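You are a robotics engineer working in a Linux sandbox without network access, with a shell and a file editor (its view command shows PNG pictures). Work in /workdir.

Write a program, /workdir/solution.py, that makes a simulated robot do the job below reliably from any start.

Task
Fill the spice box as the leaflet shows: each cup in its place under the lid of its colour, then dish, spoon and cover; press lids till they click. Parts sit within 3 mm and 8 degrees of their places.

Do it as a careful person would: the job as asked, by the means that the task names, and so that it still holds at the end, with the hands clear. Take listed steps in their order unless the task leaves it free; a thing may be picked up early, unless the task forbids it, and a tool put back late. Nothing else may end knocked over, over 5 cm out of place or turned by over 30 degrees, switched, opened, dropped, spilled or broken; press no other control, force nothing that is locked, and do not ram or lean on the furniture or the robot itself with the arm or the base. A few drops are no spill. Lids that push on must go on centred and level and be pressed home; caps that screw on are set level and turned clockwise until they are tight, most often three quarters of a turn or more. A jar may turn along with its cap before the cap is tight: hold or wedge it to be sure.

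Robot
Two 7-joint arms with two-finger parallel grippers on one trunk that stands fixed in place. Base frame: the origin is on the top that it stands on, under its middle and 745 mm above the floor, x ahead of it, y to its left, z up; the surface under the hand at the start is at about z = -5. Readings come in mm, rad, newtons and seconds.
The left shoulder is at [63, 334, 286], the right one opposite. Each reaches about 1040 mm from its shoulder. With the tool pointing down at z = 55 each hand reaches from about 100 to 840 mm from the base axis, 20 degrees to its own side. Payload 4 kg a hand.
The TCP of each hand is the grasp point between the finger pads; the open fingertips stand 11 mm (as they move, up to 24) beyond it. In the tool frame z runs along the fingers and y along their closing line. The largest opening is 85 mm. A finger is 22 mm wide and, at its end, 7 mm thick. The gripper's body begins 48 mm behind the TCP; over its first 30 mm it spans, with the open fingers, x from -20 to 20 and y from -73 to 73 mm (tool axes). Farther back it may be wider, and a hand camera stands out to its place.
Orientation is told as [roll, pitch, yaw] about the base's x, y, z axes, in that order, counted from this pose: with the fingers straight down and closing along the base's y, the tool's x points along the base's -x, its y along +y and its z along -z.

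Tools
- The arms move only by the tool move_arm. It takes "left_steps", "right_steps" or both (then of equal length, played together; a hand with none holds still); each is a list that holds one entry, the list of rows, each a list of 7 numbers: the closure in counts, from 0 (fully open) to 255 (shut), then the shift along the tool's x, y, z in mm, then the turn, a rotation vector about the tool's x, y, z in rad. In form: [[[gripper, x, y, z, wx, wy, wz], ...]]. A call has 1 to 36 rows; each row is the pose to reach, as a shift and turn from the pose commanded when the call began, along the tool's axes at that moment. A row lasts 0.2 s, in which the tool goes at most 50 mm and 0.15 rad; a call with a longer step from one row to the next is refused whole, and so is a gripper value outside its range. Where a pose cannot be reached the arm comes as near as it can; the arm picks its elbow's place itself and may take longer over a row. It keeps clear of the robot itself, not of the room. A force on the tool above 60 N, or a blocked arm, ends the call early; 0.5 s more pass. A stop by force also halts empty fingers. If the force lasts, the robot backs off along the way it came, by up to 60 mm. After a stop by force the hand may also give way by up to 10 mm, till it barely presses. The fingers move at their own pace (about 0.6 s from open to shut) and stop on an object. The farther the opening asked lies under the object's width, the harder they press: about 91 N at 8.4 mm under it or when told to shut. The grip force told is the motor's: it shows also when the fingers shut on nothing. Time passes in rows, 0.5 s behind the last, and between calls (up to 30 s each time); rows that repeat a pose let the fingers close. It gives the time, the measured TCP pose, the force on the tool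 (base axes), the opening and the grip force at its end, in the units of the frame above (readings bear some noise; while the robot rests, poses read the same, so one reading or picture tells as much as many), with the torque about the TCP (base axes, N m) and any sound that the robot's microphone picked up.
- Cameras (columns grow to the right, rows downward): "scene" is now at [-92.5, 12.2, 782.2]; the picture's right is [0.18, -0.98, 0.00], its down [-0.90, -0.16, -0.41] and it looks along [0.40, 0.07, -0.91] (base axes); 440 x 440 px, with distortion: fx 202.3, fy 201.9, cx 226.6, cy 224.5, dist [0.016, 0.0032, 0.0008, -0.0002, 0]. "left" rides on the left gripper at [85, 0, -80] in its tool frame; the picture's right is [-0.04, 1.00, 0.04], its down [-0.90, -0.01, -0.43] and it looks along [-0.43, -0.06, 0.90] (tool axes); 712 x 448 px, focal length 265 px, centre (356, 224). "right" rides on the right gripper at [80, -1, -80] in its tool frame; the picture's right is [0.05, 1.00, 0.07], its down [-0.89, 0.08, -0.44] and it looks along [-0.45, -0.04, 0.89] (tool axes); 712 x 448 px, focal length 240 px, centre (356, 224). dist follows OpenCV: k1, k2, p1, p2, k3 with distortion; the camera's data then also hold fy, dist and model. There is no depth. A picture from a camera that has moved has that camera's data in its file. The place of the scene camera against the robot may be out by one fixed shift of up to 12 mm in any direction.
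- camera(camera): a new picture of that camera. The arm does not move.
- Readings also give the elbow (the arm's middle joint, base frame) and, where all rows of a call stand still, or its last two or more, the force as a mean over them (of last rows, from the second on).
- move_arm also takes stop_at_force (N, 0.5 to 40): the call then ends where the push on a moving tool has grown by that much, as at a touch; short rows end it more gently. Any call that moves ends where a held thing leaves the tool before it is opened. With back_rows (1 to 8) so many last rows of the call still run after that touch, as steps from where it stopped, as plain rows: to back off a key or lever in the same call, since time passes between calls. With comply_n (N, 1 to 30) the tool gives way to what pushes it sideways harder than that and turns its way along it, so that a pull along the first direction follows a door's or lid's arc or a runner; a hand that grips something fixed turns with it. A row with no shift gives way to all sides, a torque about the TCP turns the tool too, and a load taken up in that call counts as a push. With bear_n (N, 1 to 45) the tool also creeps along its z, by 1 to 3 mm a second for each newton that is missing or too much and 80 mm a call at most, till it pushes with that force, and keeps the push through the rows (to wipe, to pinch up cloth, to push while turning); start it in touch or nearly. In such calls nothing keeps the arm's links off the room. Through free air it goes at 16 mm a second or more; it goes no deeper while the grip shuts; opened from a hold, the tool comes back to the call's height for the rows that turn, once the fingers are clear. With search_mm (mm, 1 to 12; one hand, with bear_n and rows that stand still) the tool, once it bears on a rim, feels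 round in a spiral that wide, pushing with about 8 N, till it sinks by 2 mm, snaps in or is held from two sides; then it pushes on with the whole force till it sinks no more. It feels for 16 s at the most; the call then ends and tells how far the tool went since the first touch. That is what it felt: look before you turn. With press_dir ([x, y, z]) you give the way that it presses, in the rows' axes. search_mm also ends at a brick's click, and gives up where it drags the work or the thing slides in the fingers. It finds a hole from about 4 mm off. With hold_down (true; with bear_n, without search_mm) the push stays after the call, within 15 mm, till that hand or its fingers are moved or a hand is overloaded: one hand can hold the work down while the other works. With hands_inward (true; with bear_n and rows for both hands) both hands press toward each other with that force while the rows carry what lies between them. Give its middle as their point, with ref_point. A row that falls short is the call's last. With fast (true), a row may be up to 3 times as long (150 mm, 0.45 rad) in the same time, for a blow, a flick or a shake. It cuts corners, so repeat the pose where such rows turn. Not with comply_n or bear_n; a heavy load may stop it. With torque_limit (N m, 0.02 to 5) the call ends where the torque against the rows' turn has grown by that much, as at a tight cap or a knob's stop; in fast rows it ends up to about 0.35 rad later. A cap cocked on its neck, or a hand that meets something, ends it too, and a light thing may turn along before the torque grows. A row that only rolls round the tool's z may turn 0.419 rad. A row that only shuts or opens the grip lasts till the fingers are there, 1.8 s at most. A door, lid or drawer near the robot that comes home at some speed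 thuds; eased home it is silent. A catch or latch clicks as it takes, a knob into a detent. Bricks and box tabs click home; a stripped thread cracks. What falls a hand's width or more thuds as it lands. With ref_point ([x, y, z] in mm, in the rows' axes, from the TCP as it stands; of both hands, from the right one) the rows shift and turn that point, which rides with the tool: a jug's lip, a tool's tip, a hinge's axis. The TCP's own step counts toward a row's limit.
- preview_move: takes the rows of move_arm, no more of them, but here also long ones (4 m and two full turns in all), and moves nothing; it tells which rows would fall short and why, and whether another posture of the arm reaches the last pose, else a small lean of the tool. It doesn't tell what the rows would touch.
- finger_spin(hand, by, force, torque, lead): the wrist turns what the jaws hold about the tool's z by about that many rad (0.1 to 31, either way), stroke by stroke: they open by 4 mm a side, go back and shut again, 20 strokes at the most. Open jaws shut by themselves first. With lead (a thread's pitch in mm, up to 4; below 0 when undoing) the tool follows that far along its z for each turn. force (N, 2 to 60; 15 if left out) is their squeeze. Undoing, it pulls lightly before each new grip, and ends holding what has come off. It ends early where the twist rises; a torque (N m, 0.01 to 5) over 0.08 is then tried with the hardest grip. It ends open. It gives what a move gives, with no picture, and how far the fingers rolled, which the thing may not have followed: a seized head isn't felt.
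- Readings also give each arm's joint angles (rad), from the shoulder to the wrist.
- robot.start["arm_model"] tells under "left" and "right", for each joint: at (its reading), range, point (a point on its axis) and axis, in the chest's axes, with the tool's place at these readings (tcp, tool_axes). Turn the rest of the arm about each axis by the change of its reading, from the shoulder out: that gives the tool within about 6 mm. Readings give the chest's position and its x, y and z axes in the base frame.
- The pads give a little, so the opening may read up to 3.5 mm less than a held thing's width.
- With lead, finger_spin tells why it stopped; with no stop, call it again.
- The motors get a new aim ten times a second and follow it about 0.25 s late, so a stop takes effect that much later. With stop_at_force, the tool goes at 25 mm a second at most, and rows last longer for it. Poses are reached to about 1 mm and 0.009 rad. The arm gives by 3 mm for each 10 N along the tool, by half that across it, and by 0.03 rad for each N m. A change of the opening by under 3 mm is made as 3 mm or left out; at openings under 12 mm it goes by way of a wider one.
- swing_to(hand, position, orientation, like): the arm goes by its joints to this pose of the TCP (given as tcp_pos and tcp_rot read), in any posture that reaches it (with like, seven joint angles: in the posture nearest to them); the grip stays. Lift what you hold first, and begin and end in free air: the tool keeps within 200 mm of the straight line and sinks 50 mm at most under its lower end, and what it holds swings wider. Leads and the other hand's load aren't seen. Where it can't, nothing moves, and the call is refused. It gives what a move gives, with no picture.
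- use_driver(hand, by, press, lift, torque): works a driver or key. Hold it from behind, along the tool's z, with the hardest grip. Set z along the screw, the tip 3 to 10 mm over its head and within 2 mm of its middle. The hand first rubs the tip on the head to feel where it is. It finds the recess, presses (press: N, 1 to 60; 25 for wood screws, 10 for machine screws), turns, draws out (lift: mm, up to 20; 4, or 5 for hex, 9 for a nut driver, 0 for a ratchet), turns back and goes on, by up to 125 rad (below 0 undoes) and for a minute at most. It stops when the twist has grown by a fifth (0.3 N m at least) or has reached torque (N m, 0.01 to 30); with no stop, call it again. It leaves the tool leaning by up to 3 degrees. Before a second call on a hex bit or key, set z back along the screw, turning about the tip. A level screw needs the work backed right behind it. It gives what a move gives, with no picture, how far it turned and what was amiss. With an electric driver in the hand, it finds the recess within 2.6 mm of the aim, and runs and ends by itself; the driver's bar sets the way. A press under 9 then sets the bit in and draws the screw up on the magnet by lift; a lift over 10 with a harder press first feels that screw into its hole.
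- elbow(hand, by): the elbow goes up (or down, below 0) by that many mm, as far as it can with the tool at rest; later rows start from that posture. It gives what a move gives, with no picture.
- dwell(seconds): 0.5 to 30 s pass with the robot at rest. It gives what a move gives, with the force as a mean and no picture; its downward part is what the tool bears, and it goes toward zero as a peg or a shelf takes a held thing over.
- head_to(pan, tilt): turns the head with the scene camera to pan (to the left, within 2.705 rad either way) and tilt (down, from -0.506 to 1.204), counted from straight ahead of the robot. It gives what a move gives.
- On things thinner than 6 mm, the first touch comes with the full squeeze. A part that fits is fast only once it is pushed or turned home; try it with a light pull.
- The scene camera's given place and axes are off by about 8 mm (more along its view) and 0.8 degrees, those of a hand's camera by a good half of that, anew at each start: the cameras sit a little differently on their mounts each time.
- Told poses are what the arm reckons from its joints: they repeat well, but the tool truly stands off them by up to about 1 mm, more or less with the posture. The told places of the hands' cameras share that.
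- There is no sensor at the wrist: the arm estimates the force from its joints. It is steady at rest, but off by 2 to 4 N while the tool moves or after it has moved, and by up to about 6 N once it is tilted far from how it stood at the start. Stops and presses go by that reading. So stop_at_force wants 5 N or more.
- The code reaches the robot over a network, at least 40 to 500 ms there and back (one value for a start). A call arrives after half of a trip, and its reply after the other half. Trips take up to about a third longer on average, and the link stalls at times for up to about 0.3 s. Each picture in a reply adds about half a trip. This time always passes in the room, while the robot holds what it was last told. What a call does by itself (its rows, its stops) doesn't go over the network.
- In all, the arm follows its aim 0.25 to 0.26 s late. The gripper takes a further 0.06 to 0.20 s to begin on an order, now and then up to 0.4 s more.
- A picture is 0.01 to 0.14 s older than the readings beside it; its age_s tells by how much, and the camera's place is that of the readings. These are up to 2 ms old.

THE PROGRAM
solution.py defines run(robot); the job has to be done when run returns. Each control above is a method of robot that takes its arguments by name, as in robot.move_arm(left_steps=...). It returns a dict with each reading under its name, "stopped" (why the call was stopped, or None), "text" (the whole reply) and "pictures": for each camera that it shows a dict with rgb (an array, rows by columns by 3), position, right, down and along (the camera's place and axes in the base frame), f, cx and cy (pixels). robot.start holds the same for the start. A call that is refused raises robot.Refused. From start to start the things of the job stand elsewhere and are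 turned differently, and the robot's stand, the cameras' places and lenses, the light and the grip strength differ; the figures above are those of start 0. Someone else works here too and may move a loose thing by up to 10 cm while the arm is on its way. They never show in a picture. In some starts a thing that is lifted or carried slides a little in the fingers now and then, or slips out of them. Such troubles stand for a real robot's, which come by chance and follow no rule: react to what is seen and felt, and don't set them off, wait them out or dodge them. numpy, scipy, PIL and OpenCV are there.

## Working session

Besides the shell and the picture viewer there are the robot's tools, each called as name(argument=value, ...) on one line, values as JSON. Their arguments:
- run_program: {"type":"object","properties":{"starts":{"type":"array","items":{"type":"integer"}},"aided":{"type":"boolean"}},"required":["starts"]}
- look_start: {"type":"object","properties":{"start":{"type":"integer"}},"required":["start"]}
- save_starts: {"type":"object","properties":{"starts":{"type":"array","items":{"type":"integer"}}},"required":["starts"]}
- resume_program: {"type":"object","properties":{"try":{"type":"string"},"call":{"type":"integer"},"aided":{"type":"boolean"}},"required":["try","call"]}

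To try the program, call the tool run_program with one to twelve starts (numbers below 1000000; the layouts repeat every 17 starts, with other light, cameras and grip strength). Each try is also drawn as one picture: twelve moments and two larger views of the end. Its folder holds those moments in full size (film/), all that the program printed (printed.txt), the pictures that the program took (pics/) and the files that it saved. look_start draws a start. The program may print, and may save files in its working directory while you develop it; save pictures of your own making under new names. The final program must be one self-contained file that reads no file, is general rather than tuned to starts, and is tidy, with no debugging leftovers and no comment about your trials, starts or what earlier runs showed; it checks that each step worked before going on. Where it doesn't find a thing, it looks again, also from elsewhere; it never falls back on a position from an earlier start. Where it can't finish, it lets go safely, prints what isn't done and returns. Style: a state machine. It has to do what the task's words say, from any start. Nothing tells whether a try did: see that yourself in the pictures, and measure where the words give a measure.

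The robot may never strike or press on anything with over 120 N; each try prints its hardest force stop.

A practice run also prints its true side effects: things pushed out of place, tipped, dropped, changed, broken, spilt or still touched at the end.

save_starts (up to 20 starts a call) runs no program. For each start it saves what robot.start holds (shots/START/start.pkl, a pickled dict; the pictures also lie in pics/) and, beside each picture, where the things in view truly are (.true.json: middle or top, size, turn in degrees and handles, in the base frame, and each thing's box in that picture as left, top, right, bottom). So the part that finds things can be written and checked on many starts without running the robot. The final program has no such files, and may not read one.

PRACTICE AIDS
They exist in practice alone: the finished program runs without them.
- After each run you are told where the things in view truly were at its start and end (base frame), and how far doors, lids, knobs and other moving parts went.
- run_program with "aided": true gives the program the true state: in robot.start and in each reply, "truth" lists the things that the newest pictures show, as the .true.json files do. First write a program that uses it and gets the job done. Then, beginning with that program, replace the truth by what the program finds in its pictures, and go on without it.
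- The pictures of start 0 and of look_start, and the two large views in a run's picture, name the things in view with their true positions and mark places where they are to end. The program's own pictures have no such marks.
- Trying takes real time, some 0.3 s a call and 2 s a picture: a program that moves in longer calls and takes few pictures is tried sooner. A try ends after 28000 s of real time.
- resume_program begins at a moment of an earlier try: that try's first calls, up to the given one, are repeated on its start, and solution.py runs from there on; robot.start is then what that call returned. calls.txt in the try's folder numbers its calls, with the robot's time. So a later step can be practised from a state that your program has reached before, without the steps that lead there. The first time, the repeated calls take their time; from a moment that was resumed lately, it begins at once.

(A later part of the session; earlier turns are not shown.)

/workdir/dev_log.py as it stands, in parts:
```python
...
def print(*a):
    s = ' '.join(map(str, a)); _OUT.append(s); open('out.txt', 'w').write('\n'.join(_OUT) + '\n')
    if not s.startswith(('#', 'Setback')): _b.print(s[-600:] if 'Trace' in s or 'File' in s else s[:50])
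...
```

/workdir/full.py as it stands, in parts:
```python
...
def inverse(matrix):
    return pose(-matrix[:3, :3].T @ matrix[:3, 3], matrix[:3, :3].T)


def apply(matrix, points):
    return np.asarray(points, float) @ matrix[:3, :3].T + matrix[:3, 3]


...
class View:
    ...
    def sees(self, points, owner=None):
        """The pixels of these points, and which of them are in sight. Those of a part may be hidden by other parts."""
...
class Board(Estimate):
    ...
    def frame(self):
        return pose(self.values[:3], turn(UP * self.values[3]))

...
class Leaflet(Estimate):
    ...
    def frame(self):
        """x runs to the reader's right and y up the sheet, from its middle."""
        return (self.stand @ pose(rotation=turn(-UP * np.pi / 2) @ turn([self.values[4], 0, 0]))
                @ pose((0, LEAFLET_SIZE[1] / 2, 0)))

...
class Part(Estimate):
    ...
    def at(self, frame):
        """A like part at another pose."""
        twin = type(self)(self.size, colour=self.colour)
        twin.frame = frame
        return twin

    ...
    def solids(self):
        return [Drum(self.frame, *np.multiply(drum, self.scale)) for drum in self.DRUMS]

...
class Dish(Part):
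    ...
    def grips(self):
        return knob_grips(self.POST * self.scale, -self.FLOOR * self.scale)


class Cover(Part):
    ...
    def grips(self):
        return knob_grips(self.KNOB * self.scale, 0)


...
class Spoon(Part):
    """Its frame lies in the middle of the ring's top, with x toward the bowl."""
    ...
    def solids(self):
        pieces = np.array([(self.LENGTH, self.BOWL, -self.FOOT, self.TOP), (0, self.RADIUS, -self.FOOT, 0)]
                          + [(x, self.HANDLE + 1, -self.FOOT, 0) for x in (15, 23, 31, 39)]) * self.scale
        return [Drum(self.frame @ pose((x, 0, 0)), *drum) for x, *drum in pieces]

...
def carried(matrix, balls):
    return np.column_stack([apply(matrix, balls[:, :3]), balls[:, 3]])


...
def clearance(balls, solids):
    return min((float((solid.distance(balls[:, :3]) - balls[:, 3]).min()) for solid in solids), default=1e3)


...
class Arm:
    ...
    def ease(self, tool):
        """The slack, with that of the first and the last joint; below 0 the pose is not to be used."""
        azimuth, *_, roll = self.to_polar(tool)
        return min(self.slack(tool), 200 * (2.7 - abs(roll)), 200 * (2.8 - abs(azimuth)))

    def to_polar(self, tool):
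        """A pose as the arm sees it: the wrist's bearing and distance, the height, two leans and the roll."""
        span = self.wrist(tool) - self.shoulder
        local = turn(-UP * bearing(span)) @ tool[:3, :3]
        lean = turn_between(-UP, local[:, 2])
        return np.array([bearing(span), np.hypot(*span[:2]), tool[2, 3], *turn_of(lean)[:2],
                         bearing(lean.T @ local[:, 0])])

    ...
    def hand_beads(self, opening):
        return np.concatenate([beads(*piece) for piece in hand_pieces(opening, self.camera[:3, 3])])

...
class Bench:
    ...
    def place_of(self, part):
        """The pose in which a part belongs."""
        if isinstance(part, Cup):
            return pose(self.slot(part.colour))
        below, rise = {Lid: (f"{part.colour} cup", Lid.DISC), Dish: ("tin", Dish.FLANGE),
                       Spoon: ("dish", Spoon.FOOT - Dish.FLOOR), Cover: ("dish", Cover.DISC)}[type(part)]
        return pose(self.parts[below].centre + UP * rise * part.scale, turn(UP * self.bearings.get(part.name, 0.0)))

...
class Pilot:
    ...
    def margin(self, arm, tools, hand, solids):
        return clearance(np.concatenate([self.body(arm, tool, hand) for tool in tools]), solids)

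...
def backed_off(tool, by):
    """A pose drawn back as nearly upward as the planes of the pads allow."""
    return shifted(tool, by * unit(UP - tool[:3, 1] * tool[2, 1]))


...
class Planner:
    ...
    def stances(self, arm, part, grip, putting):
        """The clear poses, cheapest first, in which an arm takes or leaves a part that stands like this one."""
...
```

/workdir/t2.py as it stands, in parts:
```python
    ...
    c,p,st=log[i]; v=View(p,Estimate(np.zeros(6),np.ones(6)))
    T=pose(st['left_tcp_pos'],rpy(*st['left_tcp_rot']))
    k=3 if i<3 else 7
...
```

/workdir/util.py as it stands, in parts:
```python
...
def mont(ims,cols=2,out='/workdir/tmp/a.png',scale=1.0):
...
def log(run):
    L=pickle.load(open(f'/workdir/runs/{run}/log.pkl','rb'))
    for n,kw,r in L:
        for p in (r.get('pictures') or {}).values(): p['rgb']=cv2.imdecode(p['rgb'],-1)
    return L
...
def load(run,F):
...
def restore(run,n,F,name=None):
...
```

```bash
cd /workdir && cut -c1-170 runs/018_start0/out.txt; echo; cut -c1-200 runs/018_start1/out.txt | head -12
```

```text
#0 69s survey s 0.932 n 18
#44 69s choose yellow cup right lean -0.2 w 46.6 drop 0 RELAY
#44 100s approach err[-0.3 -0.5 -0.1] tilt 0/0 sup 0.64
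#48 106s grasp width 46.5 f 90.4
#54 109s sight hold [-0.9  0.7 -0.2] q 0.66 held err[ 0.   0.4 -0. ] tilt 0/0 tin err[-0.4 -0.9  0.6] tilt 0/0
#56 118s set_down dz [0.4 0.7 0. ] F [-1.8, -0.6, 1.9] 
#59 121s choose yellow cup right lean 0 w 46.6 drop 0 
#59 129s approach err[0.1 0.4 2.7] tilt 0/0 sup 0.63
#63 136s grasp width 46.5 f 89.9
#69 139s sight hold [-0.5 -0.6  0.3] q 0.69 held err[-0.6 -0.6  0.4] tilt 0/0 tin err[-0.2 -0.6  0.7] tilt 0/0
#71 146s set_down dz [0.6 0.6 0.8] F [-2.0, -2.2, 5.6] 
#74 150s inspect err[ 0.2 -0.2  0. ] tilt 0/0 sup 0.00 off [0.4 0.2 0. ]
#75 150s choose red cup left lean 0 w 46.6 drop 8 
#75 160s approach err[ 0.4  0.  -0.3] tilt 20/21 sup 0.76
#80 168s grasp width 46.5 f 89.0
Setback in carry: the left arm finds no way with the red cup
#85 171s recover 
Setback in carry: the left arm finds no way with the red cup
#88 174s recover 
Setback in carry: the left arm finds no way with the red cup
#91 175s recover 
#94 181s sight hold [ 1.3 -0.9 -0.6] q 0.78 held err[ 0.6 -0.7  0.5] tilt 1/1 tin err[-0.2 -0.4  0.7] tilt 0/0
#96 188s set_down dz [0.2 0.1 0.5] F [-0.1, -0.4, 1.1] 
#99 192s choose red cup right lean 0 w 46.6 drop 8 
#99 209s approach err[-0.5  0.7  2.9] tilt 0/0 sup 0.78
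#106 217s grasp width 46.5 f 90.1
#112 220s sight hold [-0.8  0.9 -1.3] q 0.63 held err[ 0.1 -0.5  1.3] tilt 1/0 tin err[ 0.3 -0.7  0.8] tilt 0/0
#114 227s set_down dz [-0.1 -0.1  6.9] F [-1.1, -1.3, 1.0] 
#117 230s inspect err[-0.3  0.   0.2] tilt 0/0 sup 0.00 off [-0.2 -0.1  0. ]
#118 230s choose green cup right lean 0 w 46.6 drop 14 
#118 236s approach err[-0.2 -1.1 -0.4] tilt 0/0 sup 0.73
#121 243s grasp width 46.5 f 88.1
#127 247s sight hold [ 0.2 -0.3 -0.9] q 0.69 held err[-0.5 -0.1  0.8] tilt 1/0 tin err[-0.4 -0.4  1. ] tilt 0/0
#129 253s set_down dz [-0.4 -0.1 15.1] F [-1.2, -0.4, 2.3] 
#132 256s inspect err[-0.5 -0.6  0.3] tilt 0/0 sup 0.00 off [-0.8 -0.8  0. ]
#133 256s choose white cup left lean 0 w 46.6 drop 14 
#133 267s approach err[-0.2 -0.1  0.3] tilt 0/0 sup 0.76
#138 274s grasp width 45.9 f 90.0
#144 279s sight hold [ 1.4 -0.3 -0.3] q 0.52 held err[-0.3 -1.6  0.8] tilt 0/0 tin err[-0.6 -0.7  0.8] tilt 0/0
#146 285s set_down dz [-0.4  0.6 14.9] F [0.5, -0.4, 0.9] 
#149 288s inspect err[-0.6 -1.2 -0.2] tilt 0/0 sup 0.00 off [-0.4  0.3  0. ]
#150 288s choose blue cup left lean 0 w 46.6 drop 14 
#150 295s approach err[-0.2 -0.8  0. ] tilt 0/0 sup 0.75
#153 302s grasp width 45.9 f 90.3
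#159 304s sight hold [ 0.4 -0.5 -0.5] q 0.72 held err[ 0.3 -0.5 -0.4] tilt 0/0 tin err[-0.7 -0.8  0.5] tilt 0/0
#161 311s set_down dz [ 0.2  0.2 15.6] F [0.4, -0.8, 0.9] 
#164 314s inspect err[-0.3 -0.8 -0.2] tilt 0/0 sup 0.00 off [-0.6 -0.4  0. ]
#165 314s choose orange cup left lean 0 w 46.6 drop 14 
#165 319s approach err[-0.3 -0.3 -0.2] tilt 0/0 sup 0.76
#168 326s grasp width 46.5 f 89.4
Setback in carry: the left arm was stopped on its way: stopped in row 7 (left hand): the held thing left the tool; the commanded pose is now the measured one
#174 330s recover 
#176 330s choose 
#176 401s search s 0.932 n 17
#220 401s choose black cup right lean 0.2 w 46.6 drop 0 RELAY
#220 413s approach err[ 0.2 -0.5  1.5] tilt 1/0 sup 0.78
#223 419s grasp width 46.5 f 88.7
#229 422s sight hold [ 0.7  0.5 -0.7] q 0.71 held err[0.1 0.5 1.6] tilt 1/1 tin err[-0.7 -0.9  0.5] tilt 0/0
#231 430s set_down dz [0.4 1.3 1.7] F [-2.6, -0.2, 1.2] 
#234 433s choose black cup right lean 0 w 46.6 drop 14 
#234 437s approach err[ 0.6 -0.7  1.4] tilt 0/0 sup 0.86
#237 444s grasp width 46.5 f 89.6
#243 448s sight hold [-0.2  0.5 -0.1] q 0.72 held err[ 0.3 -0.3  1.4] tilt 1/0 tin err[-0.6 -0.6  0.7] tilt 0/0
#245 454s set_down dz [ 0.2  0.6 14.4] F [-1.9, 0.0, 1.2] 
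#248 458s inspect err[ 0.2 -1.2  0.1] tilt 0/0 sup 0.00 off [-0.1  0.3  0. ]
#249 458s choose 
Setback in choose: no hand can get at the orange cup
#249 458s recover 
#249 458s choose 
#249 473s search s 0.932 n 18
#258 473s choose orange cup left lean 0 w 46.6 drop 14 
#258 487s approach err[-259.7 -581.6   18.7] tilt 2/90 sup 0.60
Setback in approach: the orange cup is no longer where it was
#262 489s recover 
#264 489s choose 
#264 566s search s 0.932 n 17
#324 566s choose 
Setback in choose: no hand can get at the orange cup
#324 566s recover 
#324 566s choose 
#324 651s search s 0.932 n 17
#369 651s choose 
Setback in choose: no hand can get at the orange cup
#369 651s recover 
#369 651s choose 
#369 738s search s 0.932 n 17
#415 738s choose 
Setback in choose: no hand can get at the orange cup
#415 738s recover 
#415 738s choose 
#415 824s search s 0.932 n 17
#460 824s choose 
Setback in choose: no hand can get at the orange cup
#460 824s recover 
#460 824s choose 
#460 910s search s 0.932 n 17
#505 910s choose 
Setback in choose: no hand can get at the orange cup
#505 910s recover 
#505 910s choose 
#505 1001s search s 0.932 n 17
#554 1001s choose 
Setback in choose: no hand can get at the orange cup
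#554 1001s recover 
#554 1001s choose 
#554 1094s search s 0.932 n 17
#620 1094s choose 
Setback in choose: no hand can get at the orange cup
#620 1094s recover 
#620 1094s choose 
#620 1184s search s 0.932 n 17
#668 1184s choose 
Setback in choose: no hand can get at the orange cup
#668 1184s recover 
#668 1184s choose 
#668 1273s search s 0.932 n 17
#732 1273s choose 
Setback in choose: no hand can get at the orange cup
Not fitted: orange cup, yellow lid, red lid, green lid, white lid, blue lid, orange lid, black lid, dish, spoon, cover.

dbg survey KeyError('tin')
Setback in survey: the left arm was stopped on its way: None
#46 80s recover 
dbg survey KeyError('tin')
Setback in survey: the left arm was stopped on its way: None
#88 151s recover 
dbg survey KeyError('tin')
Setback in survey: the left arm was stopped on its way: None
#130 226s recover 
dbg survey KeyError('tin')
Setback in survey: the left arm was stopped on its way: None
#172 298s recover 
```

```bash
cd /workdir && cat tl.py show.py; python tl.py 018_start0 165 178 | cut -c1-260; python tl.py 018_start0 | grep -i orange | cut -c1-200 | head -30
```

```text
from util import *
import sys
L=pickle.load(open(f'/workdir/runs/{sys.argv[1]}/log.pkl','rb')); last={}
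a,b=(int(sys.argv[2]),int(sys.argv[3])) if len(sys.argv)>2 else (0,0)
for i,(n,kw,r) in enumerate(L):
    out=''
    if r.get('pictures'):
      for t in r.get('truth') or []:
        k=short(t['name']); c=np.array(t['centre'])
        if k in last and np.abs(c-last[k]).max()>0: out+=f' {k}{(c-last[k]).astype(int)}'
        last[k]=c
    if a<=i<b and 'left_tcp_pos' in r and n=='move_arm':
        s='left' if 'left_steps' in kw else 'right'; rows=kw[s+'_steps'][0]
        print(i,r['time_s'],s[0],len(rows),np.round(rows[-1][:4],1),r[s+'_tcp_pos'],r[s+'_ft_force'],r[s+'_width'],r.get('heard') or '',r['stopped'] or '')
    if out and (not b or a<=i<b): print(i,out)
from util import *
import sys
ims=[]
for a in sys.argv[1:]:
    if 'start' in a: L=pickle.load(open(f'/workdir/runs/{a}/log.pkl','rb')); continue
    i=int(a)
    while not L[i][2].get('pictures'): i+=1
    p=list(L[i][2]['pictures'].values())[0]; im=cv2.imdecode(p['rgb'],-1)[...,::-1][20:400,136:576].copy(); cv2.putText(im,str(i),(4,16),0,.6,(0,255,255),2); ims.append(im)
mont(ims,min(3,len(ims)))
165  blue cup[ 14 -26 -82]
167 319.3 l 14 [  82.  -270.  -153.9   30.4] [367.3, 371.7, 100.6] [1.0, -0.7, 0.1] 57.8  
169 321.2 l 5 [82.  -0.1  0.  39.8] [367.3, 371.9, 60.8] [0.7, -0.3, 0.6] 57.8  
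170 323.4 l 8 [82.   0.4  0.2 20. ] [368.2, 371.7, 41.1] [0.5, -0.1, 0.2] 57.8  
171 324.8 l 2 [255.   0.   0.   0.] [368.1, 371.6, 41.3] [0.6, 0.0, 0.4] 46.5  
172 326.0 l 3 [255.   0.   0. -15.] [368.0, 371.8, 56.1] [0.7, -0.4, -0.9] 46.5  
174 328.0 l 17 [ 255.  -110.2  341.   -70.7] [396.3, 253.4, 116.7] [0.8, 0.5, -0.3] 0.0  stopped in row 7 (left hand): the held thing left the tool; the commanded pose is now the measured one
176 330.3 l 2 [237.   0.   0.   0.] [396.4, 253.4, 116.6] [-0.7, 0.5, -0.8] 5.9  
179  orange cup[337 252   0]
```

View /workdir/runs/018_start0/film.png

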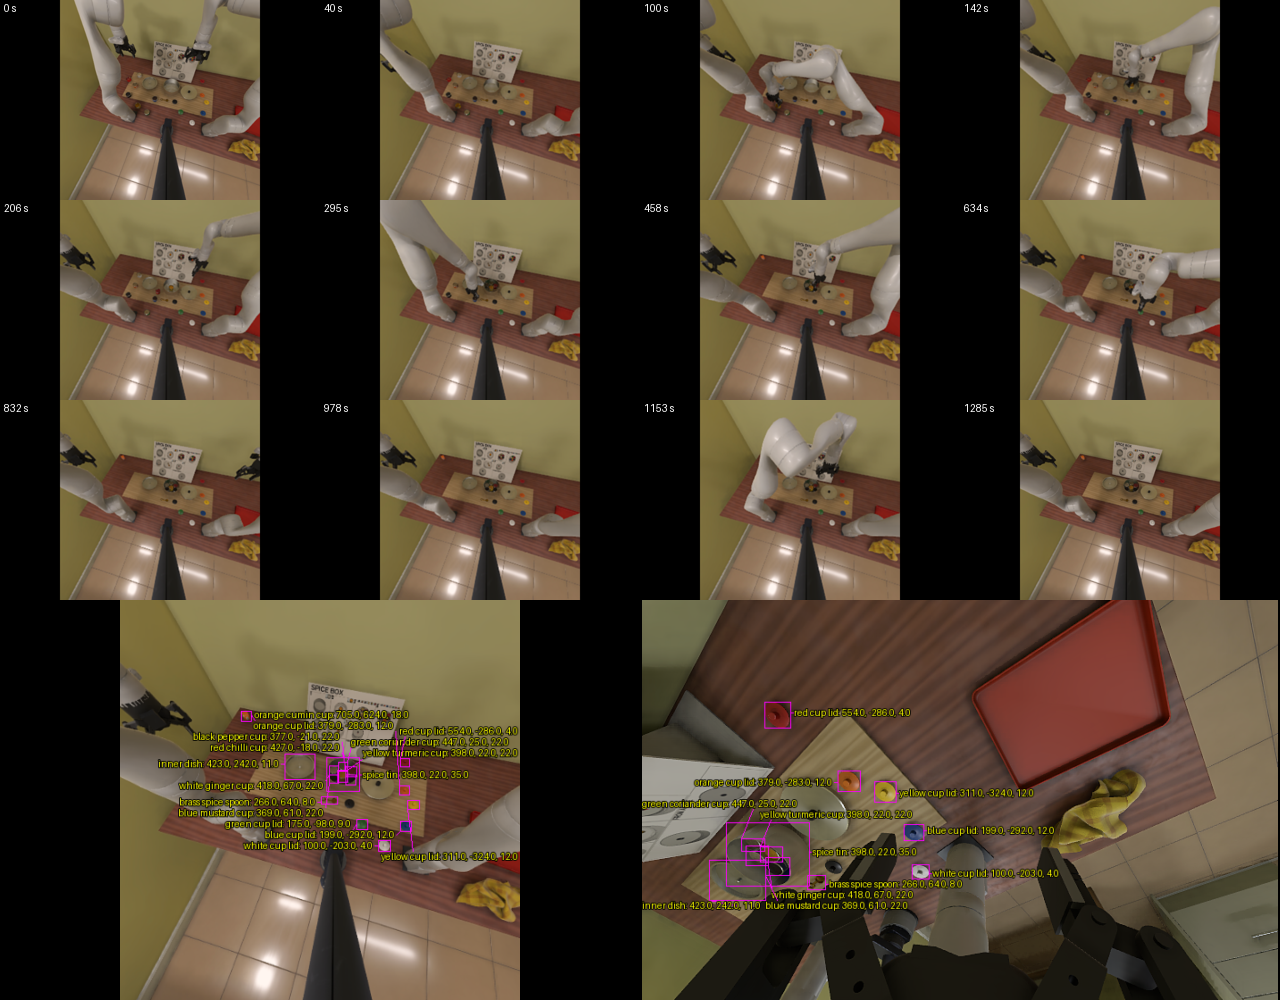

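```bash
cd /workdir && grep -v "approach\|grasp w" runs/018_start2/out.txt | cut -c1-150 | head -90; echo; tail -n 42 runs/018_start3/out.txt | cut -c1-170
```

```text
#0 81s survey s 0.998 n 18
#43 81s choose yellow cup right lean 0 w 49.9 drop 0 
#52 124s sight hold [-0.1  0.7  0.3] q 0.60 held err[-0.4  0.5  0.4] tilt 1/1 tin err[-0.9 -0.1  0.6] tilt 0/0
#54 133s set_down dz [1.  0.5 1. ] F [-2.2, -1.9, 1.6] 
#57 136s inspect err[-0.2 -0.  -0.2] tilt 0/0 sup 0.00 off [0.4 0.1 0. ]
#58 136s choose red cup left lean 0 w 49.9 drop 10 
#70 163s sight hold [ 0.6  1.7 -0.9] q 0.77 held err[-0.3 -0.8  1. ] tilt 1/1 tin err[-0.4 -0.3  0.6] tilt 0/0
#72 171s set_down dz [ 0.  -0.3  8.2] F [1.8, 1.0, -0.6] 
#75 174s inspect err[-0.1  0.2 -0. ] tilt 0/0 sup 0.00 off [-0.8 -0.1  0. ]
#76 174s choose green cup right lean 0 w 49.9 drop 14 
#87 203s sight hold [-0.5 -0.1 -1.4] q 0.63 held err[ 0.3 -0.1  0.1] tilt 1/0 tin err[-0.5 -0.2  0.6] tilt 0/0
#89 211s set_down dz [-0.   0.4 14. ] F [1.2, -1.1, 0.0] 
#92 214s inspect err[-0.2  0.1 -0.1] tilt 0/0 sup 0.00 off [-0.4 -0.5  0. ]
#93 214s choose white cup right lean 0 w 49.9 drop 14 
#102 234s sight hold [-0.2 -0.1  0.2] q 0.60 held err[-0.3  0.6  0.6] tilt 0/0 tin err[-0.7 -0.2  0.5] tilt 0/0
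#104 241s set_down dz [-0.1  0.4 14.7] F [-1.2, -2.5, 2.8] 
#107 245s inspect err[-1.1 -0.2 -0.3] tilt 0/0 sup 0.00 off [-1.  -0.2  0. ]
#108 245s choose blue cup right lean 0 w 49.9 drop 14 
#117 265s sight hold [-0.8 -0.3 -0.4] q 0.71 held err[-0.3 -0.2  0.1] tilt 0/0 tin err[-0.4  0.2  0.4] tilt 0/0
#119 272s set_down dz [ 0.1  0.2 15.1] F [0.7, -2.2, 0.1] 
#122 276s inspect err[ 0.   0.9 -0.3] tilt 0/0 sup 0.00 off [-0.8  0.4  0. ]
#123 276s choose orange cup left lean 0 w 49.9 drop 14 
#135 302s sight hold [ 0.2  0.  -0.1] q 0.77 held err[0.5 0.1 0.9] tilt 1/0 tin err[-0.6 -0.2  0.5] tilt 0/0
#137 310s set_down dz [ 0.  -0.6 14.8] F [-0.8, -0.2, 0.4] 
#140 314s inspect err[ 0.3  0.2 -0. ] tilt 0/0 sup 0.00 off [-0.6 -0.9  0. ]
#141 314s choose black cup right lean 0 w 49.9 drop 14 
#152 341s sight hold [ 0.2  0.2 -0.1] q 0.74 held err[0.3 0.6 0.5] tilt 0/0 tin err[-0.5  0.1  0.5] tilt 0/0
#154 349s set_down dz [-0.2 -0.5 14.3] F [-0.7, -3.6, 1.0] 
#157 352s inspect err[-0.3 -0.2 -0.3] tilt 0/0 sup 0.00 off [-0.9 -0.   0. ]
#158 352s choose yellow lid left lean 0 w 15.0 drop 0 
#170 381s sight hold [ 0.5  0.  -0.6] q 0.72 held err[-0.  -0.5  0.7] tilt 1/0 tin err[-0.2 -0.3  0.6] tilt 0/0
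#172 393s press dz [-0.  -0.5  1.5] F [0.3, -0.1, 0.8] snap
#179 397s inspect err[-0.9  0.2 -0.1] tilt 0/0 sup 0.00 off [-0.7  0.5  0. ]
#180 397s choose red lid right lean 0 w 15.0 drop 0 
#192 423s sight hold [ 0.   2.  -0.4] q 0.65 held err[-0.2 -0.3  0.3] tilt 0/0 tin err[-0.6 -0.2  0.5] tilt 0/0
#194 435s press dz [ 0.3 -0.   0.7] F [-0.1, -1.4, 1.5] snap
#201 439s inspect err[-0.1 -0.6 -0.3] tilt 0/0 sup 0.00 off [ 0.2 -0.1  0. ]
#202 439s choose green lid left lean 0 w 15.0 drop 0 
#215 471s sight hold [ 0.3 -0.4 -0.7] q 0.74 held err[ 0.3 -0.1  1.1] tilt 1/0 tin err[-0.5 -0.2  0.5] tilt 0/0
#217 484s press dz [-0.   0.2  1.4] F [1.2, -0.7, 0.2] snap
#225 488s inspect err[-0.9  0.6 -0.2] tilt 0/0 sup 0.00 off [-1.6  0.6  0. ]
#226 488s choose white lid right lean 0 w 15.0 drop 0 
#237 512s sight hold [ 0.4  0.  -0.1] q 0.68 held err[0.2 0.  1.4] tilt 0/0 tin err[-0.5 -0.1  0.4] tilt 0/0
#239 524s press dz [0.2 0.5 1.8] F [-1.1, -1.8, 1.3] snap
#246 527s inspect err[-0.6 -0.1 -0.3] tilt 0/0 sup 0.00 off [-0.9 -0.4  0. ]
#247 527s choose blue lid right lean 0 w 15.0 drop 0 
#256 546s sight hold [-0.9 -0.1 -0.3] q 0.70 held err[-0.8  0.  -0.4] tilt 1/0 tin err[-0.3  0.1  0.2] tilt 0/0
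#258 558s press dz [ 0.1 -0.3  1.4] F [-0.5, -2.0, 0.2] snap
#265 562s inspect err[-0.8  1.1 -0.5] tilt 0/0 sup 0.00 off [ 0.  -0.1  0. ]
#266 562s choose orange lid left lean 0 w 15.0 drop 0 
#277 588s sight hold [ 0.7  0.1 -0.9] q 0.75 held err[0.3 0.7 1.2] tilt 1/0 tin err[-0.6  0.   0.4] tilt 0/0
#279 598s press dz [ 0.3 -0.1  1.6] F [1.1, 0.6, -0.2] snap
#285 602s inspect err[-0.9 -0.  -0.2] tilt 0/0 sup 0.00 off [-1.4  0.4  0. ]
#286 602s choose black lid left lean -0.35 w 15.0 drop 0 RELAY
#286 608s recover 
#288 608s choose black lid left lean -0.35 w 15.0 drop 0 RELAY
#297 626s sight hold [ 0.2 -0.3 -3.2] q 0.78 held  tin err[-0.3  0.1  0.5] tilt 0/0
#299 632s set_down dz [ 0.3 -0.5  1.7] F [-0.3, -0.9, 0.4] snap
#302 636s choose black lid left lean 0 w 15.0 drop 0 
#311 652s sight hold [-1.8  1.3 -0.2] q 0.68 held  tin err[-0.6  0.   0.7] tilt 0/0
#313 664s press dz [-0.5  0.4 -0.6] F [0.0, -0.6, 0.6] snap
#320 667s inspect  sup 0.00 off [0.3 0.5 0. ]
#321 667s choose 
#321 686s measure_cups yel[ 0.  -0.1] red[-0.6 -0.9] gre[-0.6 -0.2] whi[-1.4  0. ] blu[-0.1  0. ] ora[-1.1 -0.7] bla[-0.3  1.3]
#329 686s choose dish right lean 0 w 12.0 drop 0 
#338 704s sight hold [-0.8  0.7  0.3] q 0.71 held err[-0.4 -0.3 -0.1] tilt 0/0 tin err[-0.7 -0.1  0.5] tilt 0/0
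#340 711s set_down dz [-0.2  0.2 -0.6] F [0.3, -1.1, 3.6] snap
#343 715s inspect err[-0.   0.1 -0.1] tilt 0/0 sup 0.00 off [-0.4  0.1  0. ]
#344 715s choose 
Setback in choose: no hand can get at the spoon
#344 715s recover 
#344 715s choose 
#344 725s search s 0.998 n 18
#350 725s choose 
Setback in choose: no hand can get at the spoon
#350 725s recover 
#350 725s choose 
#350 736s search s 0.998 n 18
#356 736s choose 
Setback in choose: no hand can get at the spoon
#356 736s recover 
#356 736s choose 
#356 751s search s 0.998 n 18
#363 751s choose 
Setback in choose: no hand can get at the spoon
#363 751s recover 
#363 751s choose 
#363 775s search s 0.998 n 18
#373 775s choose 
Setback in choose: no hand can get at the spoon

#272 500s choose blue lid right lean 0 w 16.1 drop 0 
#272 505s approach err[-0.8 -0.3 -1. ] tilt 0/0 sup 0.58
#275 511s grasp width 16.0 f 52.4
#281 516s sight hold [-0.4 -0.5 -0.6] q 0.67 held err[-0.9  0.6  0.1] tilt 1/0 tin err[ 0.1 -0.3  0.6] tilt 0/0
#283 524s press dz [ 0.  -0.7  0.3] F [0.9, 1.5, -1.8] snap
#289 528s inspect err[-1.2  0.  -0.6] tilt 0/0 sup 0.00 off [-0.6 -0.5  0. ]
#290 528s choose orange lid right lean 0 w 16.1 drop 0 
#290 533s approach err[-0.9 -0.4 -0.8] tilt 0/0 sup 0.63
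#293 539s grasp width 15.5 f 51.7
#299 544s sight hold [-0.2 -0.1 -2.2] q 0.63 held err[-0.5  0.  -0.6] tilt 3/0 tin err[ 0.1 -0.2  0.6] tilt 0/0
#301 551s press dz [-0.3  0.1  0.6] F [-0.2, 1.4, 3.1] snap
#306 555s inspect err[-0.7  0.  -0.5] tilt 0/0 sup 0.00 off [-1.2  0.5  0. ]
#307 555s choose black lid right lean 0 w 16.1 drop 0 
#307 560s approach err[-1.  -0.4 -0.2] tilt 0/0 sup 0.59
#310 567s grasp width 15.5 f 51.8
#317 573s sight hold [-0.6 -0.1 -0.3] q 0.59 held err[-0.1 -0.8 -0.6] tilt 0/0 tin err[-0.  -0.2  0.7] tilt 0/0
#319 582s press dz [0.4 0.5 0.3] F [2.3, -0.2, -0.6] snap
#326 586s inspect err[ 21.2  22.2 -55.5] tilt 0/0 sup 0.00 off [0.1 0.9 0. ]
#327 586s choose 
#327 595s measure_cups yel[-0.1 -0.1] red[-0.1 -0.8] gre[ 1.6 -1.8] whi[0.3 0.4] blu[-2.4 -0.8] ora[-0.9 -0.6] bla[0.5 0.9]
#333 595s choose blue lid left lean 0 w 16.1 drop 0 
#333 618s nudge yel[-0.1 -0.1] red[-0.1 -0.8] gre[ 1.6 -1.8] whi[0.3 0.4] blu[0. 0.] ora[-0.9 -0.6] bla[0.5 0.9]
#346 618s choose 
#346 633s measure_cups yel[-0.2 -0. ] red[ 0.1 -0.6] gre[ 1.6 -1.5] whi[0.1 0.6] blu[-1.  -0.8] ora[-1.1 -0.7] bla[0.7 0.8]
#354 633s choose green lid right lean 0 w 16.1 drop 0 
#354 647s nudge yel[-0.2 -0. ] red[ 0.1 -0.6] gre[0. 0.] whi[0.1 0.6] blu[-1.  -0.8] ora[-1.1 -0.7] bla[0.7 0.8]
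#364 647s choose 
#364 656s measure_cups yel[-0.2 -0.1] red[-0.3 -1. ] gre[-0.1  0.5] whi[0.5 0.5] blu[-0.5 -0.6] ora[-1.1 -0.3] bla[0.2 0.9]
#370 656s choose dish right lean 0 w 12.9 drop 0 
#370 661s approach err[-0.7 -0.2 -0. ] tilt 0/0 sup 0.82
#373 668s grasp width 12.7 f 51.8
#379 671s sight hold [-0.3 -0.3  0. ] q 0.70 held err[-0.   0.2  0.3] tilt 0/0 tin err[ 0.2 -0.3  0.6] tilt 0/0
#381 676s set_down dz [ 0.2  0.1 -0. ] F [0.4, -1.1, -1.7] snap
#384 679s inspect err[-0.4  0.1  0.1] tilt 0/0 sup 0.00 off [0.4 0.4 0. ]
#385 679s choose spoon left lean 0 w 8.6 drop 0 
#385 690s approach err[-0.4  0.9  1.4] tilt 0/0 sup 0.43
#390 697s grasp width 8.4 f 51.9
#397 703s sight hold [ 1.7 -2.9  2. ] q 0.78 held err[1.1 0.3 2.6] tilt 2/0 tin err[ 0.1 -0.3  0.7] tilt 0/0
#399 708s set_down dz [ 0.5 -0.8  3.9] F [0.8, 0.2, 1.7] snap
Setback in set_down: the spoon met something 4 mm over its place
#400 711s recover 
Not fitted: spoon, cover.
```

```bash
cd /workdir && python - <<'E'
from util import *
L=pickle.load(open('runs/018_start1/log.pkl','rb'))
for i in (44,45,46):
    n,kw,r=L[i]; print(i,n,r['text'][:500].replace('\n',' | '))
L=pickle.load(open('runs/018_start0/log.pkl','rb'))
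for i in (85,88,91):
    n,kw,r=L[i]; print(i,n,r['text'][:600].replace('\n',' | '))
print(L[84][2]['left_joint angles'],L[84][2]['left_tcp_pos'],L[84][2]['left_tcp_rot'])
E
```

```text
44 move_arm time_s: 74.7 | left_tcp_pos: [441.1, 561.0, 340.3] | left_tcp_rot: [-0.131, -0.04, 2.538] | left_ft_force: [1.6, -1.0, 1.4] | left_torque: [0.02, 0.23, 0.1] | left_width: 85.1 | left_finger_force: 0.1 | left_joint angles: [1.775, -0.527, 1.754, 1.497, 0.648, 1.504, 0.592] | left_elbow: [114.0, 529.0, 652.9] | right_tcp_pos: [261.7, -537.7, 328.9] | right_tcp_rot: [-0.002, 0.004, 2.342] | right_ft_force: [-0.3, -0.2, -0.8] | right_torque: [0.21, -0.26, -0.04] | right_width: 85.1 | right_finger_force: 0.0 | right_joint angles:
45 move_arm time_s: 78.5 | left_tcp_pos: [645.7, 171.4, 350.6] | left_tcp_rot: [-0.045, -0.271, 0.571] | left_ft_force: [2.3, -0.2, 0.4] | left_torque: [0.05, 0.39, 0.15] | left_width: 85.1 | left_finger_force: 0.1 | left_joint angles: [2.972, -0.864, 1.73, 0.993, 1.154, 1.737, 1.777] | left_elbow: [374.0, 369.9, 564.1] | right_tcp_pos: [261.6, -537.8, 328.9] | right_tcp_rot: [-0.002, 0.004, 2.342] | right_ft_force: [-0.2, -0.3, -0.9] | right_torque: [0.22, -0.26, -0.03] | right_width: 85.1 | right_finger_force: 0.0 | right_joint angles
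46 move_arm time_s: 79.9 | left_tcp_pos: [646.3, 129.8, 352.0] | left_tcp_rot: [-0.028, -0.288, 0.421] | left_ft_force: [1.1, -0.9, -0.7] | left_torque: [0.19, 0.16, 0.28] | left_width: 85.1 | left_finger_force: 0.1 | left_joint angles: [3.061, -0.946, 1.576, 0.949, 1.325, 1.82, 1.848] | left_elbow: [397.0, 344.9, 536.9] | left hand out of reach, approached as far as the arm can: row 2 (row 2: joint 1 at its end (1 is at the shoulder); short by 25.0 mm and 0.087 rad) | right_tcp_pos: [261.5, -537.9, 328.9] | right_tcp_rot: [-0.0
85 preview_move left hand would fall short: row 18, 19, 20, 21, 22, 23 (row 18: joint 1 at its end (1 is at the shoulder); short by 14.0 mm and 0.035 rad; another posture of the arm reaches the last pose)
88 preview_move left hand would fall short: row 17, 18, 19, 20, 21, 22 (row 17: joint 1 at its end (1 is at the shoulder); short by 12.0 mm and 0.035 rad; another posture of the arm reaches the last pose)
91 preview_move left hand would fall short: row 17, 18, 19, 20, 21, 22 (row 17: joint 1 at its end (1 is at the shoulder); short by 13.0 mm and 0.035 rad; another posture of the arm reaches the last pose)
[2.007, -0.869, 2.36, 1.861, 0.375, 0.836, -0.244] [425.6, 473.4, 52.4] [0.305, -0.179, -2.709]
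```

```bash
cd /workdir && python - <<'E'
from util import *
import full as F
np.set_printoptions(precision=1)
job,b,view,L=restore('018_start2',344,F,'choose')
import pickle
S=[s for s in pickle.load(open('runs/018_start2/snap.pkl','rb')) if s['n']==344][0]
sp=F.Spoon(b.size).at(S['parts']['spoon'][2]); b.parts['spoon']=sp
print(sp.values, b.board.values, np.degrees(b.bearings['spoon']))
goal=sp.at(b.place_of(sp))
for a in job.rig.arms:
  for g in sp.grips():
    for p,put in ((sp,False),(goal,True)):
      tool=p.frame@g.tool; hand=a.hand_beads(g.release if put else g.opening); sol=job.pilot.solids(a,skip=['spoon'])
      low=F.backed_off(tool,3)
      print(a.side,put,len(job.planner.stances(a,p,g,put)),'ease',round(a.ease(tool)),'roll',round(a.to_polar(tool)[5],2),'margin',round(job.pilot.margin(a,[low],hand,sol),1))
print(L[0][2]['arm_model']['left']['range'])
for run in ['018_start0','018_start2','018_start3']:
    L=pickle.load(open(f'runs/{run}/log.pkl','rb'))
    for s in ('left','right'):
        J=np.array([r[s+'_joint angles'] for n,k,r in L[:400] if 'left_tcp_pos' in r and (s+'_steps' in k)])
        print(run,s,J.min(0),J.max(0)); print('   j3',J[::12,2])
E
```

```text
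[215.1 -32.2   6.9  -0.   -0.    1.4] [325.7  -3.1   2.3  -0.1 305.5 796.8] -153.0777998939292
left False 0 ease 110 roll -0.62 margin -1.2
left True 1 ease 200 roll 1.39 margin 3.3
left False 0 ease 36 roll 2.52 margin -1.2
left True 1 ease 191 roll -1.75 margin 3.3
right False 0 ease -35 roll -2.88 margin -1.2
right True 1 ease 165 roll -0.39 margin 3.3
right False 0 ease 115 roll 0.26 margin -1.2
right True 0 ease -11 roll 2.75 margin 3.3
[[-3.05433, 3.05433], [-2.19911, 2.19911], [-3.05433, 3.05433], [0.03491, 2.53073], [-3.05433, 3.05433], [-2.04204, 2.04204], [-3.05433, 3.05433]]
018_start0 left [-1.6 -0.9 -1.2  1.4 -0.7  0.2 -2.6] [3.1 0.7 2.4 2.4 1.1 1.5 2.6]
   j3 [0.9 2.4 0.3 0.1 0.4 1.2 1.8 0.2]
018_start0 right [-0.9 -0.1 -0.9  0.5 -0.2  0.7 -1.8] [1.4 1.2 0.4 2.2 0.8 1.5 2.2]
   j3 [-0.1 -0.2 -0.6 -0.6 -0.1 -0.  -0.3 -0.5 -0.2]
018_start2 left [-1.  -0.1 -1.   0.4 -0.6  0.3 -1.9] [1.4 1.3 0.6 2.3 0.3 1.4 2.7]
   j3 [-0.4 -0.2  0.   0.   0.   0.6 -0.   0.   0.2]
018_start2 right [-2.5 -1.3 -2.9  0.6 -1.   0.4 -2.6] [ 0.6  1.1 -0.4  2.4  1.1  1.6  2.6]
   j3 [-0.9 -2.8 -2.5 -2.7 -1.9 -2.5 -1.2 -0.6 -1.1 -0.6 -0.9 -1.9 -0.8]
018_start3 left [ 0.1 -0.1 -0.3  0.5 -0.2  0.5 -2.3] [2.2 1.2 0.8 2.1 0.3 1.5 1.3]
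   j3 [ 0.4  0.1 -0.  -0.  -0.2]
018_start3 right [-2.1 -0.9 -1.2  0.8 -0.6  0.2 -2.5] [0.9 1.2 0.7 2.5 1.  1.6 2.5]
   j3 [ 0.6 -0.6 -0.8 -0.2 -0.1 -0.3 -0.1  0.1  0.2 -0.1  0.4 -0.   0.  -0.1 -0.2 -0.3 -0.3]
```

```bash
cd /workdir && python - <<'E'
from util import *
L=log('018_start0'); ims=[]
for i,(n,k,r) in enumerate(L[176:330],176):
    for c,p in (r.get('pictures') or {}).items():
        for t in r.get('truth') or []:
            if t['name'].startswith('orange cumin'):
                print(i,c,t); ims.append(p['rgb'][...,::-1])
mont(ims[:2])
E
```

```text
179 left {'name': 'orange cumin cup', 'centre': [705.0, 624.0, 18.0], 'size': [47.0, 47.0, 32.0], 'yaw': -142.0, 'tilt': 90, 'foot_top_z': [-12.0, 48.0]}
183 left {'name': 'orange cumin cup', 'centre': [705.0, 624.0, 18.0], 'size': [47.0, 47.0, 32.0], 'yaw': -142.0, 'tilt': 90, 'foot_top_z': [-12.0, 48.0]}
186 left {'name': 'orange cumin cup', 'centre': [705.0, 624.0, 18.0], 'size': [47.0, 47.0, 32.0], 'yaw': -142.0, 'tilt': 90, 'foot_top_z': [-12.0, 48.0]}
189 left {'name': 'orange cumin cup', 'centre': [705.0, 624.0, 18.0], 'size': [47.0, 47.0, 32.0], 'yaw': -142.0, 'tilt': 90, 'foot_top_z': [-12.0, 48.0]}
192 left {'name': 'orange cumin cup', 'centre': [705.0, 624.0, 18.0], 'size': [47.0, 47.0, 32.0], 'yaw': -142.0, 'tilt': 90, 'foot_top_z': [-12.0, 48.0]}
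196 left {'name': 'orange cumin cup', 'centre': [705.0, 624.0, 18.0], 'size': [47.0, 47.0, 32.0], 'yaw': -142.0, 'tilt': 90, 'foot_top_z': [-12.0, 48.0]}
200 left {'name': 'orange cumin cup', 'centre': [705.0, 624.0, 18.0], 'size': [47.0, 47.0, 32.0], 'yaw': -142.0, 'tilt': 90, 'foot_top_z': [-12.0, 48.0]}
207 right {'name': 'orange cumin cup', 'centre': [705.0, 624.0, 18.0], 'size': [47.0, 47.0, 32.0], 'yaw': -142.0, 'tilt': 90, 'foot_top_z': [-12.0, 48.0]}
210 right {'name': 'orange cumin cup', 'centre': [705.0, 624.0, 18.0], 'size': [47.0, 47.0, 32.0], 'yaw': -142.0, 'tilt': 90, 'foot_top_z': [-12.0, 48.0]}
213 right {'name': 'orange cumin cup', 'centre': [705.0, 624.0, 18.0], 'size': [47.0, 47.0, 32.0], 'yaw': -142.0, 'tilt': 90, 'foot_top_z': [-12.0, 48.0]}
216 right {'name': 'orange cumin cup', 'centre': [705.0, 624.0, 18.0], 'size': [47.0, 47.0, 32.0], 'yaw': -142.0, 'tilt': 90, 'foot_top_z': [-12.0, 48.0]}
220 right {'name': 'orange cumin cup', 'centre': [705.0, 624.0, 18.0], 'size': [47.0, 47.0, 32.0], 'yaw': -142.0, 'tilt': 90, 'foot_top_z': [-12.0, 48.0]}
223 right {'name': 'orange cumin cup', 'centre': [705.0, 624.0, 18.0], 'size': [47.0, 47.0, 32.0], 'yaw': -142.0, 'tilt': 90, 'foot_top_z': [-12.0, 48.0]}
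230 right {'name': 'orange cumin cup', 'centre': [705.0, 624.0, 18.0], 'size': [47.0, 47.0, 32.0], 'yaw': -142.0, 'tilt': 90, 'foot_top_z': [-12.0, 48.0]}
237 right {'name': 'orange cumin cup', 'centre': [705.0, 624.0, 18.0], 'size': [47.0, 47.0, 32.0], 'yaw': -142.0, 'tilt': 90, 'foot_top_z': [-12.0, 48.0]}
244 right {'name': 'orange cumin cup', 'centre': [705.0, 624.0, 18.0], 'size': [47.0, 47.0, 32.0], 'yaw': -142.0, 'tilt': 90, 'foot_top_z': [-12.0, 48.0]}
249 right {'name': 'orange cumin cup', 'centre': [705.0, 624.0, 18.0], 'size': [47.0, 47.0, 32.0], 'yaw': -142.0, 'tilt': 90, 'foot_top_z': [-12.0, 48.0]}
254 left {'name': 'orange cumin cup', 'centre': [705.0, 624.0, 18.0], 'size': [47.0, 47.0, 32.0], 'yaw': -142.0, 'tilt': 90, 'foot_top_z': [-12.0, 48.0]}
258 left {'name': 'orange cumin cup', 'centre': [705.0, 624.0, 18.0], 'size': [47.0, 47.0, 32.0], 'yaw': -142.0, 'tilt': 90, 'foot_top_z': [-12.0, 48.0]}
262 left {'name': 'orange cumin cup', 'centre': [705.0, 624.0, 18.0], 'size': [47.0, 47.0, 32.0], 'yaw': -142.0, 'tilt': 90, 'foot_top_z': [-12.0, 48.0]}
267 left {'name': 'orange cumin cup', 'centre': [705.0, 624.0, 18.0], 'size': [47.0, 47.0, 32.0], 'yaw': -142.0, 'tilt': 90, 'foot_top_z': [-12.0, 48.0]}
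270 left {'name': 'orange cumin cup', 'centre': [705.0, 624.0, 18.0], 'size': [47.0, 47.0, 32.0], 'yaw': -142.0, 'tilt': 90, 'foot_top_z': [-12.0, 48.0]}
273 left {'name': 'orange cumin cup', 'centre': [705.0, 624.0, 18.0], 'size': [47.0, 47.0, 32.0], 'yaw': -142.0, 'tilt': 90, 'foot_top_z': [-12.0, 48.0]}
276 left {'name': 'orange cumin cup', 'centre': [705.0, 624.0, 18.0], 'size': [47.0, 47.0, 32.0], 'yaw': -142.0, 'tilt': 90, 'foot_top_z': [-12.0, 48.0]}
279 left {'name': 'orange cumin cup', 'centre': [705.0, 624.0, 18.0], 'size': [47.0, 47.0, 32.0], 'yaw': -142.0, 'tilt': 90, 'foot_top_z': [-12.0, 48.0]}
283 left {'name': 'orange cumin cup', 'centre': [705.0, 624.0, 18.0], 'size': [47.0, 47.0, 32.0], 'yaw': -142.0, 'tilt': 90, 'foot_top_z': [-12.0, 48.0]}
304 left {'name': 'orange cumin cup', 'centre': [705.0, 624.0, 18.0], 'size': [47.0, 47.0, 32.0], 'yaw': -142.0, 'tilt': 90, 'foot_top_z': [-12.0, 48.0]}
311 right {'name': 'orange cumin cup', 'centre': [705.0, 624.0, 18.0], 'size': [47.0, 47.0, 32.0], 'yaw': -142.0, 'tilt': 90, 'foot_top_z': [-12.0, 48.0]}
314 right {'name': 'orange cumin cup', 'centre': [705.0, 624.0, 18.0], 'size': [47.0, 47.0, 32.0], 'yaw': -142.0, 'tilt': 90, 'foot_top_z': [-12.0, 48.0]}
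317 right {'name': 'orange cumin cup', 'centre': [705.0, 624.0, 18.0], 'size': [47.0, 47.0, 32.0], 'yaw': -142.0, 'tilt': 90, 'foot_top_z': [-12.0, 48.0]}
320 right {'name': 'orange cumin cup', 'centre': [705.0, 624.0, 18.0], 'size': [47.0, 47.0, 32.0], 'yaw': -142.0, 'tilt': 90, 'foot_top_z': [-12.0, 48.0]}
324 right {'name': 'orange cumin cup', 'centre': [705.0, 624.0, 18.0], 'size': [47.0, 47.0, 32.0], 'yaw': -142.0, 'tilt': 90, 'foot_top_z': [-12.0, 48.0]}
```

View /workdir/tmp/a.png

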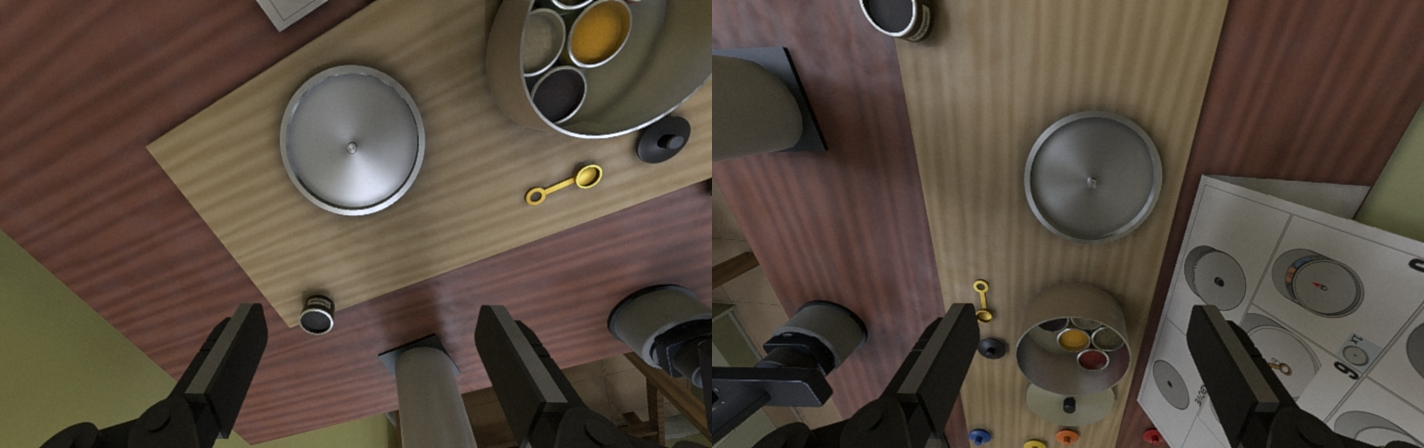

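```bash
cd /workdir && python - <<'E'
from util import *
import full as F
np.set_printoptions(precision=1)
job,b,view,L=restore('018_start0',176,F)
print(F.apply(F.inverse(b.board.frame),[705,624,18]))
ims=[]
for i,(n,k,r) in enumerate(L[:330]):
    if i>176 and r.get('pictures'):
        v=view(i); px,sh=v.sees(np.array([[705.,624,18]]))
        if sh[0]: print(i,px,end=' '); ims.append(v.rgb[...,::-1])
mont(ims[:2])
job,b,view,L=restore('018_start2',344,F,'choose')
S=[s for s in pickle.load(open('runs/018_start2/snap.pkl','rb')) if s['n']==344][0]
sp=F.Spoon(b.size).at(S['parts']['spoon'][2]); g=sp.grips()[0]; a=job.rig.arms[0]
low=F.backed_off(sp.frame@g.tool,3); B=F.carried(low,a.hand_beads(g.opening))
print([(type(s).__name__,round(F.clearance(B,[s]),1)) for s in job.pilot.solids(a,skip=['spoon']) if F.clearance(B,[s])<10])
E
```

```text
[297.5 614.8  15.3]
186 [[665.  107.9]] 196 [[276.2 437.7]] 273 [[597.9 250.3]] 283 [[275.4 441.3]] [('Box', 2.8), ('Drum', -0.8), ('Drum', -1.2), ('Drum', 5.0)]
```

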